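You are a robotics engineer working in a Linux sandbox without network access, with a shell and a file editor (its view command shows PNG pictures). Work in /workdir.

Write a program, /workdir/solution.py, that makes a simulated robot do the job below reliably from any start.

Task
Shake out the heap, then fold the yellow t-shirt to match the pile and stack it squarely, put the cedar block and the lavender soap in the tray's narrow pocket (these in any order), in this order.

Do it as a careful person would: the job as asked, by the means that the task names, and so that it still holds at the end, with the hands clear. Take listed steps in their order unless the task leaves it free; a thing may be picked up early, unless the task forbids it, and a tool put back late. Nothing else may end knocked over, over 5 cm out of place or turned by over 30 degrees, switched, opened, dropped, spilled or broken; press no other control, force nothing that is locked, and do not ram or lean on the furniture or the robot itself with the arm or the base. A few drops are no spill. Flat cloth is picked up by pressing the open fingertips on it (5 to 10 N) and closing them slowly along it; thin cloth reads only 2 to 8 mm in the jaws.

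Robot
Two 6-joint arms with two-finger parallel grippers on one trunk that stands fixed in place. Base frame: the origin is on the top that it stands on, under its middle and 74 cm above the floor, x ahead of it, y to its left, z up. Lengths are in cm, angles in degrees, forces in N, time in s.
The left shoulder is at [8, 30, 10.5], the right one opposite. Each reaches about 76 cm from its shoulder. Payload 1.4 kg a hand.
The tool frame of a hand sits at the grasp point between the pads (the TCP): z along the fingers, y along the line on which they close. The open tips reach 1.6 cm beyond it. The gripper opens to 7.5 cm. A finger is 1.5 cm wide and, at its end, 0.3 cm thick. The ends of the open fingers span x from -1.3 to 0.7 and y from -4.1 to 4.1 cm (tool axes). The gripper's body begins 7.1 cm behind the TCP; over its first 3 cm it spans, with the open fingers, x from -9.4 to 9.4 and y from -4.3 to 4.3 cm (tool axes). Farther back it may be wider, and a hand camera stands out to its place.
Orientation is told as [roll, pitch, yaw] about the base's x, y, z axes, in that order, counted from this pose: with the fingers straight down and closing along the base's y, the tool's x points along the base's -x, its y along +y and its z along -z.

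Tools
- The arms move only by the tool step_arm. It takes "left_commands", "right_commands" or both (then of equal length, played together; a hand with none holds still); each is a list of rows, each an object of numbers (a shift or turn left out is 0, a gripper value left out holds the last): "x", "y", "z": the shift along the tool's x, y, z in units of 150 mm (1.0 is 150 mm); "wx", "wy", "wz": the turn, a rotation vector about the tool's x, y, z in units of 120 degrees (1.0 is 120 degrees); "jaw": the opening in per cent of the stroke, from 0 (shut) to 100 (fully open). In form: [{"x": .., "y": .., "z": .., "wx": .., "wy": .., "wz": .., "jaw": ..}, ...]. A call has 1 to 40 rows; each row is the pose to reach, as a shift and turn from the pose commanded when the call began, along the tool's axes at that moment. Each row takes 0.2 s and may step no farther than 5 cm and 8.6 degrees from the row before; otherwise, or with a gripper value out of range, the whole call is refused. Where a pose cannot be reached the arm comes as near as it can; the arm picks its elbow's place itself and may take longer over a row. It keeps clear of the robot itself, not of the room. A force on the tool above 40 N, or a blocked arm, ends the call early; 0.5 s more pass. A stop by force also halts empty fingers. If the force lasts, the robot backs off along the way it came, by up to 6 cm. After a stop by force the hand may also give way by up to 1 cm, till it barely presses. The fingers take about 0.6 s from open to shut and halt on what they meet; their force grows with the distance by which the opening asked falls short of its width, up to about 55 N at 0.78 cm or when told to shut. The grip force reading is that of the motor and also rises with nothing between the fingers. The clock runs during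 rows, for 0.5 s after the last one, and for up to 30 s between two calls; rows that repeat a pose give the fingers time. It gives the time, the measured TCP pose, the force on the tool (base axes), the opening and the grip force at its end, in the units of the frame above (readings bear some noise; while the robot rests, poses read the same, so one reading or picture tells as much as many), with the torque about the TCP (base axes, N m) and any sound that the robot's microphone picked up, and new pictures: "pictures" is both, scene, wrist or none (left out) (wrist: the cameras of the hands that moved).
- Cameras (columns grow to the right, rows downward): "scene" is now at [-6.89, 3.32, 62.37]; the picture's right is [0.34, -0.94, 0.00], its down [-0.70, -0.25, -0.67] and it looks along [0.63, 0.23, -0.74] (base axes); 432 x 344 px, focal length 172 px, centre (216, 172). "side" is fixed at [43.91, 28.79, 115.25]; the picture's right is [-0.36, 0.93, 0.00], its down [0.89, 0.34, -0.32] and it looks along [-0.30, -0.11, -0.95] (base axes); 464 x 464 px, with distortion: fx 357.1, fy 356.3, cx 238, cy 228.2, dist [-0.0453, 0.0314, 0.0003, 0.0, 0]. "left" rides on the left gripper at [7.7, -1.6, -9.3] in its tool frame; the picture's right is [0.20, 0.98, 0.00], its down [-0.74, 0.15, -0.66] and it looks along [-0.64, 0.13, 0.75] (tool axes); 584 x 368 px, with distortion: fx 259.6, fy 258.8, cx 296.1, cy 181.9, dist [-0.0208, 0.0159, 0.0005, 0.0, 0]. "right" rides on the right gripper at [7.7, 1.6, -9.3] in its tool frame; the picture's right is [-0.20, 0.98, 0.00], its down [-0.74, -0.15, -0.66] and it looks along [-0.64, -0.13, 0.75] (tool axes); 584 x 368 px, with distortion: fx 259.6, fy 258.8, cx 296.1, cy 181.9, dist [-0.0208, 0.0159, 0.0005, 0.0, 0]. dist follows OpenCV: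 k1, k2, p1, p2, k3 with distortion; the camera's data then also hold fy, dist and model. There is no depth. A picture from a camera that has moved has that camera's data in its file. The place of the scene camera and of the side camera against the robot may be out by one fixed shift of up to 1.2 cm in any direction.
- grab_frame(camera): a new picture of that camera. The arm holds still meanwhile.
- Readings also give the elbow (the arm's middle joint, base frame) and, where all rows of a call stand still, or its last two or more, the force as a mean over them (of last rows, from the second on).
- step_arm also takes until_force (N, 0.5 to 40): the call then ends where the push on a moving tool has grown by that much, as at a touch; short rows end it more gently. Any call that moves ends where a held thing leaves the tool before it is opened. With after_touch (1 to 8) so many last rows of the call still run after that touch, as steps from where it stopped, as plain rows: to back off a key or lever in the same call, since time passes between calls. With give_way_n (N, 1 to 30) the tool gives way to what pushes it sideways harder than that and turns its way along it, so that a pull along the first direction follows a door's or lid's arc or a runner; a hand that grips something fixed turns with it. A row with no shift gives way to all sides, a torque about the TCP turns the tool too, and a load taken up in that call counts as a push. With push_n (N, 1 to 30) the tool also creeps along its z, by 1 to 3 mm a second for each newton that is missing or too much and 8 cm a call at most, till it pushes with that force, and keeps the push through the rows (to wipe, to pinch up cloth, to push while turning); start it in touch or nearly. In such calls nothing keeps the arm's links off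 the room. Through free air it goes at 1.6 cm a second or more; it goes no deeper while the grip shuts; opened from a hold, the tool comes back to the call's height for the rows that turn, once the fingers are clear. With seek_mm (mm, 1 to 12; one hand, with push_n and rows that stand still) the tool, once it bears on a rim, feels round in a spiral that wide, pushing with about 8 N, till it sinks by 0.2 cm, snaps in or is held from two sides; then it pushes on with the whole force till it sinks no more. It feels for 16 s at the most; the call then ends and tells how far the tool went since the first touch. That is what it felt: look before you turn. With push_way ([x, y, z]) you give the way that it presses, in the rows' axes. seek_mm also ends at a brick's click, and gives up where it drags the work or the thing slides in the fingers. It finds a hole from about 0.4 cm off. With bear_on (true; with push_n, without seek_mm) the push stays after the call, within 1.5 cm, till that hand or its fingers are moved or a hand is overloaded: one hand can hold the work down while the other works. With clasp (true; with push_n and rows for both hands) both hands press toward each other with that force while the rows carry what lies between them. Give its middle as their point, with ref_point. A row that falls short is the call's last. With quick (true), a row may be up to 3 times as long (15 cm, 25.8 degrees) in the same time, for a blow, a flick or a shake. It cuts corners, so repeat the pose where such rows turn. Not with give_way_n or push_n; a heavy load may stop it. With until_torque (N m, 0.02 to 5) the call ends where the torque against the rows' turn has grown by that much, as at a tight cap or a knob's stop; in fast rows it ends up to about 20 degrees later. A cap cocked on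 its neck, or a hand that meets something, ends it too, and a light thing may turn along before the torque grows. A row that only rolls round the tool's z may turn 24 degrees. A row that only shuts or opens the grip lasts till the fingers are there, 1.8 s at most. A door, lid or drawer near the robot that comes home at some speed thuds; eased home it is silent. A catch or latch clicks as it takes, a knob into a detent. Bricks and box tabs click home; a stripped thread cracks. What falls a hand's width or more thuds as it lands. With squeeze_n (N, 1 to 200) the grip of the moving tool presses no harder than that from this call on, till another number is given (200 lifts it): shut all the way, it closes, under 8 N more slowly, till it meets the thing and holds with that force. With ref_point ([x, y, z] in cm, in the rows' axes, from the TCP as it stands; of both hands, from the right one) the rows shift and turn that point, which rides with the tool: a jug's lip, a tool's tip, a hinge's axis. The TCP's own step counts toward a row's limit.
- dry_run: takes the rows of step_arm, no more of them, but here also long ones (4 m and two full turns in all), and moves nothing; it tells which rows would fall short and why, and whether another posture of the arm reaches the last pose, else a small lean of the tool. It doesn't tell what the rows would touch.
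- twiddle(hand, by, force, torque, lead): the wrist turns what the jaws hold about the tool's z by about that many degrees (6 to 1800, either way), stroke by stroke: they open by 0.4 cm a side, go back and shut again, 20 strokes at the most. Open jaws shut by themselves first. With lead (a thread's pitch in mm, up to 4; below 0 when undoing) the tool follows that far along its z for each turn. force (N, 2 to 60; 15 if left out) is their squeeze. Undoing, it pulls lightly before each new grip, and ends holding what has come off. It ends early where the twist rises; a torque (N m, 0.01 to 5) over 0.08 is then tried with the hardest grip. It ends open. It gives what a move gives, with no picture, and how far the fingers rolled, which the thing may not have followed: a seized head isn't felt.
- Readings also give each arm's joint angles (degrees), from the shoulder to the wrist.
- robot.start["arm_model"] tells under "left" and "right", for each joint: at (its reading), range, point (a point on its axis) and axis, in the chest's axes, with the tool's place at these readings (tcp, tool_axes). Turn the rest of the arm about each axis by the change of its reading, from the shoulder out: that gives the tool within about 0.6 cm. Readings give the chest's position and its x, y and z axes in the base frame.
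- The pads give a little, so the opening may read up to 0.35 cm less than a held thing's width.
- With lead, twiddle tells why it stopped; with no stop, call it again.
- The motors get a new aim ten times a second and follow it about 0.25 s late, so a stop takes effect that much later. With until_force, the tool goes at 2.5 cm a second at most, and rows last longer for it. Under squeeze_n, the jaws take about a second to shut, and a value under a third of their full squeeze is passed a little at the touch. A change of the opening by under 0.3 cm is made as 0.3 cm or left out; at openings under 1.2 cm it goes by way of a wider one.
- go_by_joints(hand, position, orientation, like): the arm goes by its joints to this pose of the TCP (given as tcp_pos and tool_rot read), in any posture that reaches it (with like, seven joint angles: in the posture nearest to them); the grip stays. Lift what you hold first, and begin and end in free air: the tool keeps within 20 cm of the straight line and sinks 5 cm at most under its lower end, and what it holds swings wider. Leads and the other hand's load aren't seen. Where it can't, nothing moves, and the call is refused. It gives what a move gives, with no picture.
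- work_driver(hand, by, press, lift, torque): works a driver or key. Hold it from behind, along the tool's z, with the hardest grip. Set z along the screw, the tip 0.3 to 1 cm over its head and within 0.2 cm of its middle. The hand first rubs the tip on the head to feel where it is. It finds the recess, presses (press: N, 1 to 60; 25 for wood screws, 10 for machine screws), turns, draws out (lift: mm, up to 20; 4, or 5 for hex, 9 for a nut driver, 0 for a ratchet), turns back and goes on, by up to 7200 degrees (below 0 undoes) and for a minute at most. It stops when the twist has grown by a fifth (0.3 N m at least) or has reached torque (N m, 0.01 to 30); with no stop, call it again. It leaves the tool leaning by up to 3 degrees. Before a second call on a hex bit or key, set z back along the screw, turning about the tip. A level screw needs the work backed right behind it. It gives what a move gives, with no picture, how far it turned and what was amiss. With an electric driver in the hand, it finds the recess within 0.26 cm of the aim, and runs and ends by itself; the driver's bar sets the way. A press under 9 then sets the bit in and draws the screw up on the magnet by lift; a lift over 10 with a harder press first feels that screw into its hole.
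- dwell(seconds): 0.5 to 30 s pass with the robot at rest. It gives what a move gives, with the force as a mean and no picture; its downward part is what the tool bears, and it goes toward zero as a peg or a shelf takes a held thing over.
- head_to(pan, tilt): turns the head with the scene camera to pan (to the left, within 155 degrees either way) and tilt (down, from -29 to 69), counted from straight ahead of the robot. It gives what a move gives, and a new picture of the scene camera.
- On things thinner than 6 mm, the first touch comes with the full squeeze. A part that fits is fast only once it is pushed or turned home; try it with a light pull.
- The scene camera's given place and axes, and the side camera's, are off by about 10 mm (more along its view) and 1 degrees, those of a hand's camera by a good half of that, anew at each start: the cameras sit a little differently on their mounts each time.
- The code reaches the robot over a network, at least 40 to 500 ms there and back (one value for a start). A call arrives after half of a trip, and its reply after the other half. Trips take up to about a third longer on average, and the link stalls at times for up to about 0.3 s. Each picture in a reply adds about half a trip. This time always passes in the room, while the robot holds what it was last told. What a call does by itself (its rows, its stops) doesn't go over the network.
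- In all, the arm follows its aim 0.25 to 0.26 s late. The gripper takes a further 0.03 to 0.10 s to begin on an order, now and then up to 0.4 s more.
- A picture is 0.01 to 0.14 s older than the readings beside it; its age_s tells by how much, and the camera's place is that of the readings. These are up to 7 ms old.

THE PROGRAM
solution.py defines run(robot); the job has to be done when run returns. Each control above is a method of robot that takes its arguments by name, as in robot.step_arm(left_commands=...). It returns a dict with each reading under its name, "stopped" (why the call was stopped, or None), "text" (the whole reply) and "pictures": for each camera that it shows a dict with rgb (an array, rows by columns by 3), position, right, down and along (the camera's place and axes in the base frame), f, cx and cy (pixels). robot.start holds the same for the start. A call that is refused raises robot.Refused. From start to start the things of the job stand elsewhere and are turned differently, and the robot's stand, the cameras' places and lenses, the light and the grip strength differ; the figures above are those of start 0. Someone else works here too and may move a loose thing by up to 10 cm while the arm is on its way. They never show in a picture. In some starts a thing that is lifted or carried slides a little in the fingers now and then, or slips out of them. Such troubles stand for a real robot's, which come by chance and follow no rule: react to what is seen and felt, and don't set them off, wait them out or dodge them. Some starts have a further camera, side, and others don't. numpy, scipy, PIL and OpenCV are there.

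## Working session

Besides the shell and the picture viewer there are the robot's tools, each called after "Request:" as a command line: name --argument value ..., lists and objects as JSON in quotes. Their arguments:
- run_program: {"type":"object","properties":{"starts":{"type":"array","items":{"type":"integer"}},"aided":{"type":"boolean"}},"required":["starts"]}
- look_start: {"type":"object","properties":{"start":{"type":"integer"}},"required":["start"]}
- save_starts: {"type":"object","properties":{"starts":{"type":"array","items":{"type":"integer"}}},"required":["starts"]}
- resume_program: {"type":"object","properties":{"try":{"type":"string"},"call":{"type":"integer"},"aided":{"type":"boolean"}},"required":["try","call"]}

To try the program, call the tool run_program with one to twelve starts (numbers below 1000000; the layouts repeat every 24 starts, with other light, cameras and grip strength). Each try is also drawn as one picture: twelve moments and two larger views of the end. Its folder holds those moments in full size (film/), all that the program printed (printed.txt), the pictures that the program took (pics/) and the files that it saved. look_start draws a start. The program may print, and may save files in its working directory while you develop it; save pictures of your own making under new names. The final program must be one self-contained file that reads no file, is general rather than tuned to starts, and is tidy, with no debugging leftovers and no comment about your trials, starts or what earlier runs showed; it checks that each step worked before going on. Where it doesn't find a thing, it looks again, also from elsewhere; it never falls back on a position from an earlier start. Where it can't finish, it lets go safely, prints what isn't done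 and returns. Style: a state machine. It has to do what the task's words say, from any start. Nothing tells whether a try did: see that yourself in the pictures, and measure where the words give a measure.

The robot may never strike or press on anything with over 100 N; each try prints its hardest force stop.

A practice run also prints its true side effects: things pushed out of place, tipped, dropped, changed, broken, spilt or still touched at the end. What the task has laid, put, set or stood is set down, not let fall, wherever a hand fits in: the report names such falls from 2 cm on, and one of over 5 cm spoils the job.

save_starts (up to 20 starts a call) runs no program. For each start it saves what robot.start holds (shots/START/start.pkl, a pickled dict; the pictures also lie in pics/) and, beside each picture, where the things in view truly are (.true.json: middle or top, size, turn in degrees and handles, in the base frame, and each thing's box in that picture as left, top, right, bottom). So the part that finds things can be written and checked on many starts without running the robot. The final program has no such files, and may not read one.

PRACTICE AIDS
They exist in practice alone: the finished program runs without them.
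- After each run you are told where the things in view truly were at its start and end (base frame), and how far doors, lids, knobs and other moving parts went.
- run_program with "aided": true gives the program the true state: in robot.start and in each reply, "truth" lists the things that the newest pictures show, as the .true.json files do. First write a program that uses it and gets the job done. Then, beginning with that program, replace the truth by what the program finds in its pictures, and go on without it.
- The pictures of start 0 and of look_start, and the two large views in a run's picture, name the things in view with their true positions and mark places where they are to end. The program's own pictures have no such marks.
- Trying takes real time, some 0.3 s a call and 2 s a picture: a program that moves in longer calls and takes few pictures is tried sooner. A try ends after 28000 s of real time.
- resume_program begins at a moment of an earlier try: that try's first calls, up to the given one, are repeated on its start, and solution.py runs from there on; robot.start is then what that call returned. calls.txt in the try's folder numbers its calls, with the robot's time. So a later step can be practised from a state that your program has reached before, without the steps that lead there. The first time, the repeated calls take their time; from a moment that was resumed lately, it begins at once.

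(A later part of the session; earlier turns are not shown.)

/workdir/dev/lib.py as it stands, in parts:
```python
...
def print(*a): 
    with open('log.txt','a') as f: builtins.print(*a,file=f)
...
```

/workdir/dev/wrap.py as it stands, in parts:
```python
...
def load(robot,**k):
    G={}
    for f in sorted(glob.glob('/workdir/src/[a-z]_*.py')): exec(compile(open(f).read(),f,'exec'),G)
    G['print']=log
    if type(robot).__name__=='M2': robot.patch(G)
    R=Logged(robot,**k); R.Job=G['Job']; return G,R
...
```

View /workdir/out/a.png

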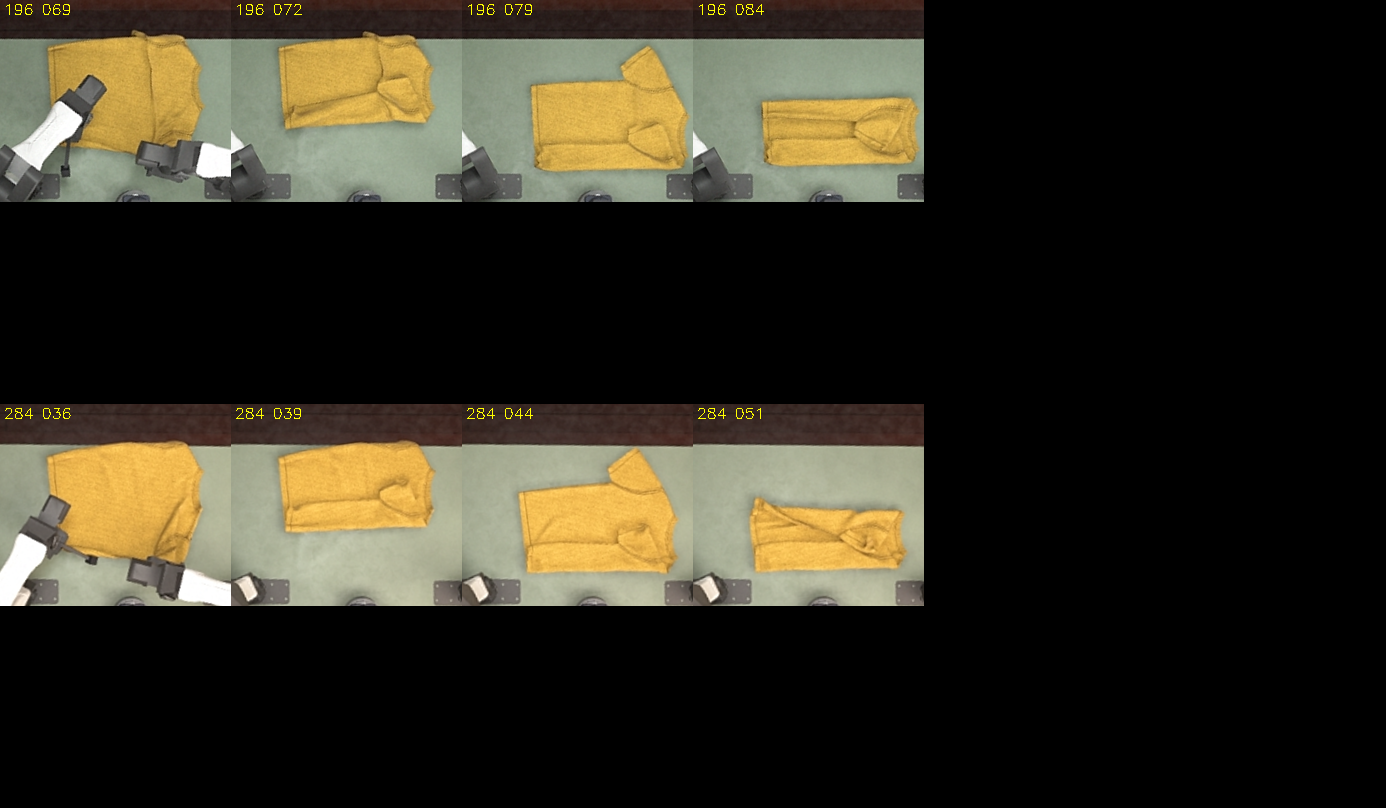

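```bash
cd /workdir/runs; ls 015_start196; sed -n '47,50p;63,66p' 015_start196/calls.txt | cut -c1-400; grep -h -E "pinch" 0{16,19,24,25,29,30,31}_start196/log.txt | grep -o -E "^\[[0-9]+\] step [a-z_/]+ t=[0-9.]+|o[0-9.]+ g[0-9]+" | tr '\n' ' ' | sed 's/\[/\n[/g'; for s in 81 59 108 123 13 152 182 218 24 246 284; do echo; echo $s; tail -1 015_start$s/log.txt | cut -c1-200; done
```

```text
calls.txt
film
film.png
log.txt
pics
printed.txt
solution.py
47 61.9 s step_arm
48 69.6 s step_arm
49 74.8 s step_arm
50 78.8 s step_arm
63 130.4 s step_arm
64 138.1 s step_arm
65 140.3 s step_arm
66 143.9 s step_arm

[5] step fold_half/pinch t=170.2 o0.29 g55 
[20] step stack/pinch t=194.5 o0.74 g29 
[5] step fold_half/pinch t=170.8 o0.24 g55 o0.35 g56 
[5] step draw_out/drag/pinch t=169.2 o0.31 g55 o0.2 g55 
[9] step fold_half/pinch t=184.1 o0.5 g12 
[11] step fold_half/pinch t=190.0 o0.38 g53 
[29] step stack/pinch t=235.2 o0.63 g55 o0.62 g29 
[5] step fold_half/pinch t=186.3 o0.42 g55 
[7] step fold_half/pinch t=196.3 o0.76 g8 
[13] step draw_over/pinch_packet/pinch t=211.6 o0.62 g55 o0.59 g54 
[30] step stack/pinch_packet/pinch t=248.1 o0.34 g55 o0.27 g55 
[5] step draw_out/drag/pinch t=169.2 o0.36 g55 o0.25 g55 
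[9] step fold_half/pinch t=184.0 o0.55 g8 
[11] step fold_half/pinch t=190.0 o0.36 g48 
[29] step draw_up/take_fold/pinch t=231.1 o3.58 g0 o3.63 g0 
[17] step draw_up/take_fold/pinch t=239.1 o0.59 g55 o0.5 g55 
[28] step stack/take_fold/pinch t=269.3 o0.57 g56 o0.53 g55 
[5] step stack/take_fold/pinch t=274.9 o0.6 g42 o0.53 g55 
81


59


108


123


13


152


182


218


24


246


284
```

```bash
cd /workdir/dev; python3 t_s1.py 015_start81 015_start59 015_start196 015_start284 2>&1 | tail -3
```

```text
(no output)
```

View /workdir/out/a.png

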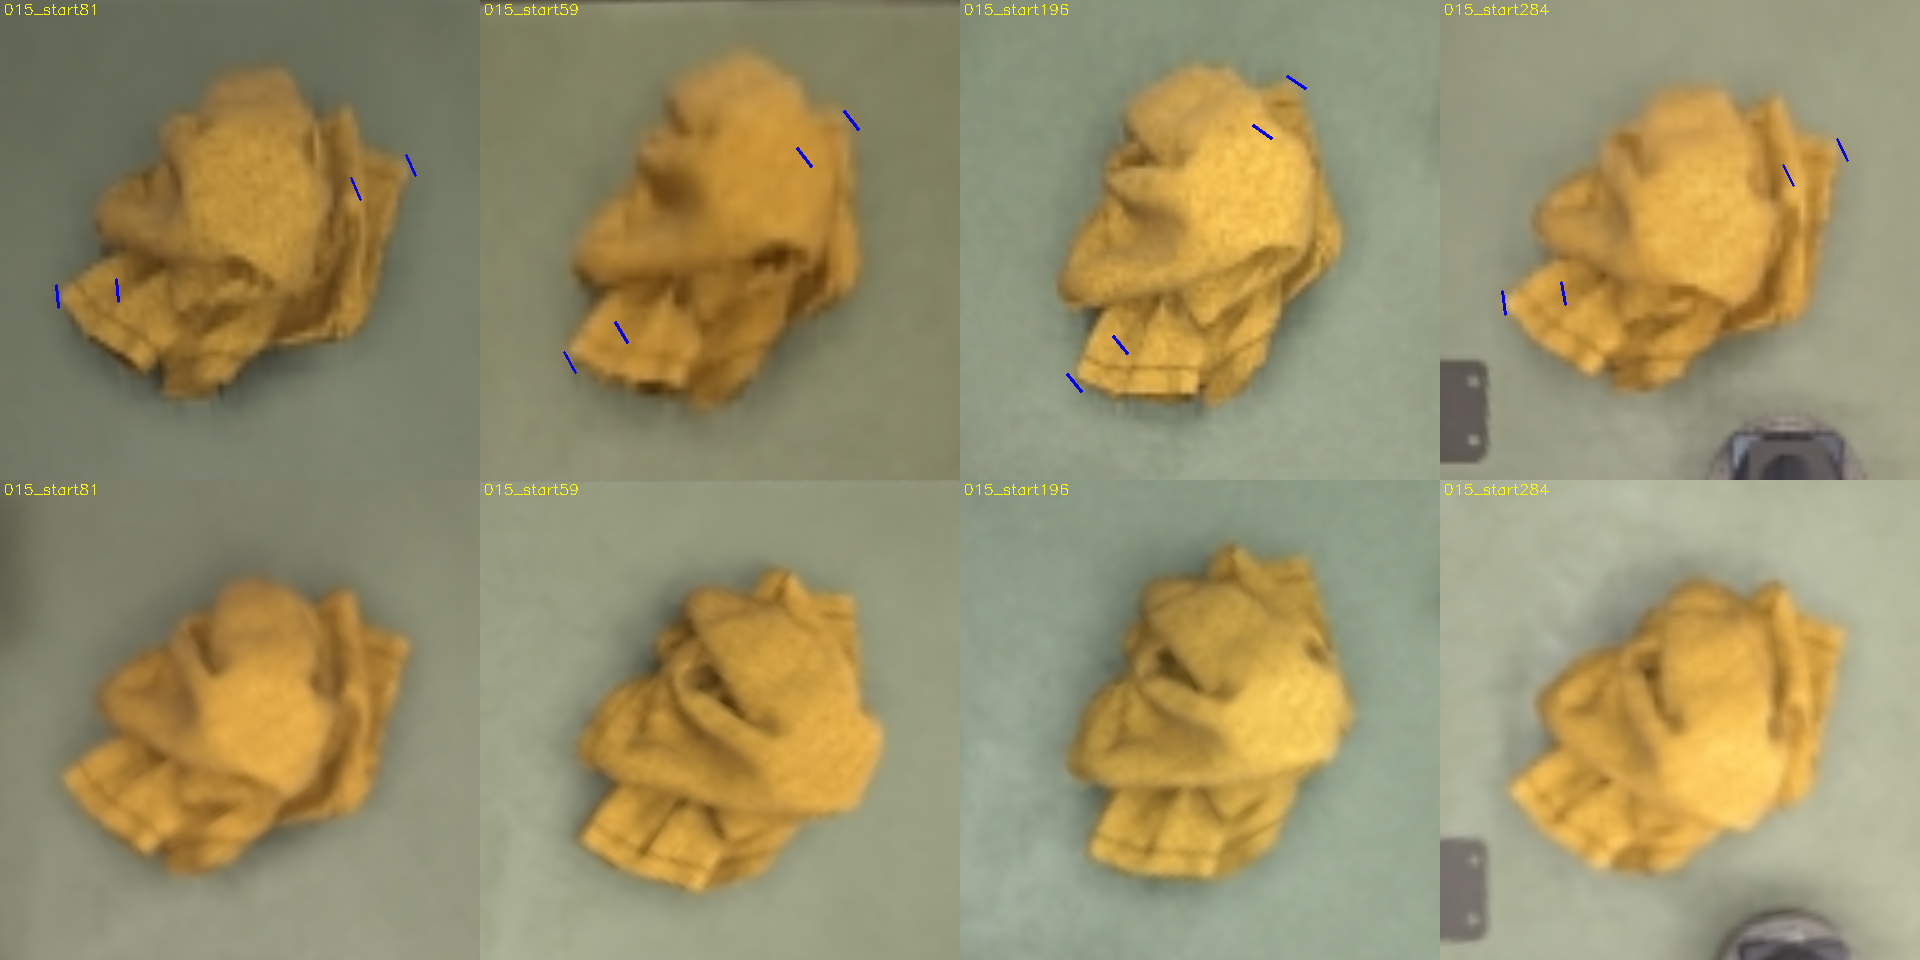

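```bash
cd /workdir; grep -A2 -h -E "pinch.* g(8|12|29) *$" runs/0{24,25,29}_start196/log.txt | cut -c1-210; python3 - <<'E'
import pickle,json,glob,numpy as np
for i in range(24):
    T={}
    for f in glob.glob(f'/workdir/shots/{i}/pics/*.true.json')+glob.glob(f'/workdir/shots/{i}/*.true.json'):
        d=json.load(open(f)); d=d if isinstance(d,list) else d.get('things',d)
        for t in d: T[t['name']]=t
    g=lambda n:[ (np.round(t.get('centre',t.get('top'))[:2],1).tolist(), round(t.get('turn',t.get('yaw',0)) or 0)) for k,t in T.items() if n in k][:1]
    print(i,g('drawer tray'),g('cedar'),g('soap'),g('yellow t'))
print(list(T), T['drawer tray'].keys())
E
```

```text
[9] step fold_half/pinch t=184.1 real=82 | r [18.1,16.7,2.8] [1,-30,16] F[-1,-3,6] o0.5 g12
[10] step fold_half/carry t=185.5 real=91 | r [18.2,16.2,3.3] [20,-29,13] F[1,4,2] o0.49 g12
[11] step fold_half/pinch t=190.0 real=121 | l [34.2,17.4,2.2] [-2,20,9] F[2,-1,7] o0.38 g53
--
[29] step stack/pinch t=235.2 real=263 | l [33.8,-5.3,2.9] [-11,26,9] F[-3,3,6] o0.63 g55 | r [18.5,-4.8,2.6] [0,-28,22] F[-1,-1,13] o0.62 g29
[30] step stack/follow/carry t=240.6 real=307 | l [21.3,24.8,27.4] [-46,-14,70] F[1,-4,2] o0.62 g54 | r [23.0,9.2,27.7] [3,-37,87] F[-2,0,-3] o0.52 g54
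   shirt [[[24.4,11.8,6.6],[26.4,27.3,8.4],[24.8,14.8,16.0],[22.5,20.6,15.5]],'neck',[22.3,20.7,9.2],'open',0.1,'top',28.4]
--
[7] step fold_half/pinch t=196.3 real=101 | l [34.3,17.6,2.2] [-1,20,9] F[2,0,7] o0.76 g8
[8] step fold_half/follow/carry t=200.4 real=137 | l [33.7,-17.5,4.6] [-30,-7,-18] F[-2,4,0] o0.48 g55 | r [18.7,-18.3,4.3] [5,-12,-7] F[1,0,1] o0.41 g55
   shirt [[[23.2,-19.3,3.4],[32.2,-17.1,2.8],[21.6,-14.2,1.3],[28.3,-15.2,0.6]],'neck',[26.3,-22.3,0.2],'open',0.25,'top',4.6]
--
[9] step fold_half/pinch t=184.0 real=110 | r [18.5,14.5,2.8] [1,-30,16] F[-1,-1,7] o0.55 g8
[10] step fold_half/carry t=185.4 real=122 | r [18.5,14.1,3.3] [20,-29,12] F[1,5,2] o0.53 g7
[11] step fold_half/pinch t=190.0 real=154 | l [34.1,14.9,2.3] [-2,20,9] F[2,-1,7] o0.36 g48
0 [([30.5, 63.0], 90)] [([36.3, -16.6], 81)] [([28.9, -13.7], 62)] [([27.8, 14.9], 0)]
1 [([30.5, 63.0], 90)] [([36.6, -17.8], 92)] [([26.5, -16.6], 67)] [([36.9, 11.7], 0)]
2 [([15.5, 63.0], 90)] [([23.2, -14.5], 89)] [([13.6, -18.6], 63)] [([13.9, 5.1], 0)]
3 [([27.4, 63.6], 92)] [([38.6, -17.5], 89)] [([28.6, -15.5], 103)] [([37.3, 10.1], 0)]
4 [([24.1, 58.1], 90)] [([32.2, -18.3], 82)] [([24.0, -23.9], 102)] [([24.5, 0.6], 0)]
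5 [([24.9, 58.4], 91)] [([33.6, -22.3], 118)] [([22.1, -19.7], 118)] [([22.5, 1.1], 0)]
6 [([22.6, 58.9], 91)] [([26.1, -18.9], 100)] [([18.1, -24.0], 90)] [([14.8, 3.4], 0)]
7 [([25.5, 58.0], 90)] [([34.1, -22.0], 88)] [([20.8, -22.2], 81)] [([19.6, 3.9], 0)]
8 [([27.5, 53.1], 90)] [([36.6, -24.4], 73)] [([28.6, -26.4], 76)] [([35.0, -0.3], 0)]
9 [([30.5, 63.0], 90)] [([39.7, -13.0], 90)] [([27.1, -13.1], 85)] [([33.5, 8.4], 0)]
10 [([25.5, 58.0], 90)] [([33.4, -19.1], 82)] [([21.2, -22.2], 114)] [([21.2, 0.7], 0)]
11 [([30.7, 53.7], 90)] [([37.1, -24.0], 81)] [([29.6, -27.1], 92)] [([34.6, -2.6], 0)]
12 [([30.0, 43.8], 89)] [([39.6, -33.1], 76)] [([28.3, -35.6], 84)] [([28.9, -11.4], 0)]
13 [([30.5, 53.0], 90)] [([37.9, -25.5], 116)] [([28.1, -23.2], 97)] [([30.5, -0.4], 0)]
14 [([26.7, 53.9], 89)] [([36.5, -26.5], 94)] [([26.8, -27.1], 84)] [([30.9, -0.4], 0)]
15 [([24.3, 58.0], 91)] [([32.8, -21.9], 98)] [([21.1, -23.1], 94)] [([22.7, 6.5], 0)]
16 [([22.2, 58.9], 86)] [([31.0, -21.0], 110)] [([22.6, -23.2], 105)] [([21.7, 0.8], 0)]
17 [([27.2, 63.9], 88)] [([37.2, -17.1], 110)] [([29.3, -15.1], 108)] [([25.6, 12.6], 0)]
18 [([25.6, 58.6], 90)] [([32.0, -19.9], 88)] [([22.3, -21.9], 82)] [([20.5, 2.6], 0)]
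19 [([15.5, 63.0], 90)] [([22.8, -15.7], 73)] [([14.6, -17.6], 84)] [([18.6, 9.1], 0)]
20 [([25.5, 58.0], 90)] [([34.6, -18.4], 73)] [([22.0, -20.5], 73)] [([17.0, 6.7], 0)]
21 [([25.5, 58.0], 90)] [([33.8, -22.5], 81)] [([24.0, -22.9], 84)] [([18.5, 2.8], 0)]
22 [([25.9, 63.6], 88)] [([31.6, -18.8], 108)] [([23.7, -17.4], 80)] [([29.7, 8.7], 0)]
23 [([26.1, 58.3], 91)] [([32.9, -22.5], 86)] [([23.5, -23.9], 79)] [([20.8, 2.1], 0)]
['yellow t-shirt', 'cedar block', "tray's narrow pocket", 'lavender soap', 'folded t-shirt', 'drawer tray'] dict_keys(['name', 'centre', 'size', 'yaw', 'tilt', 'foot_top_z', 'box'])
```

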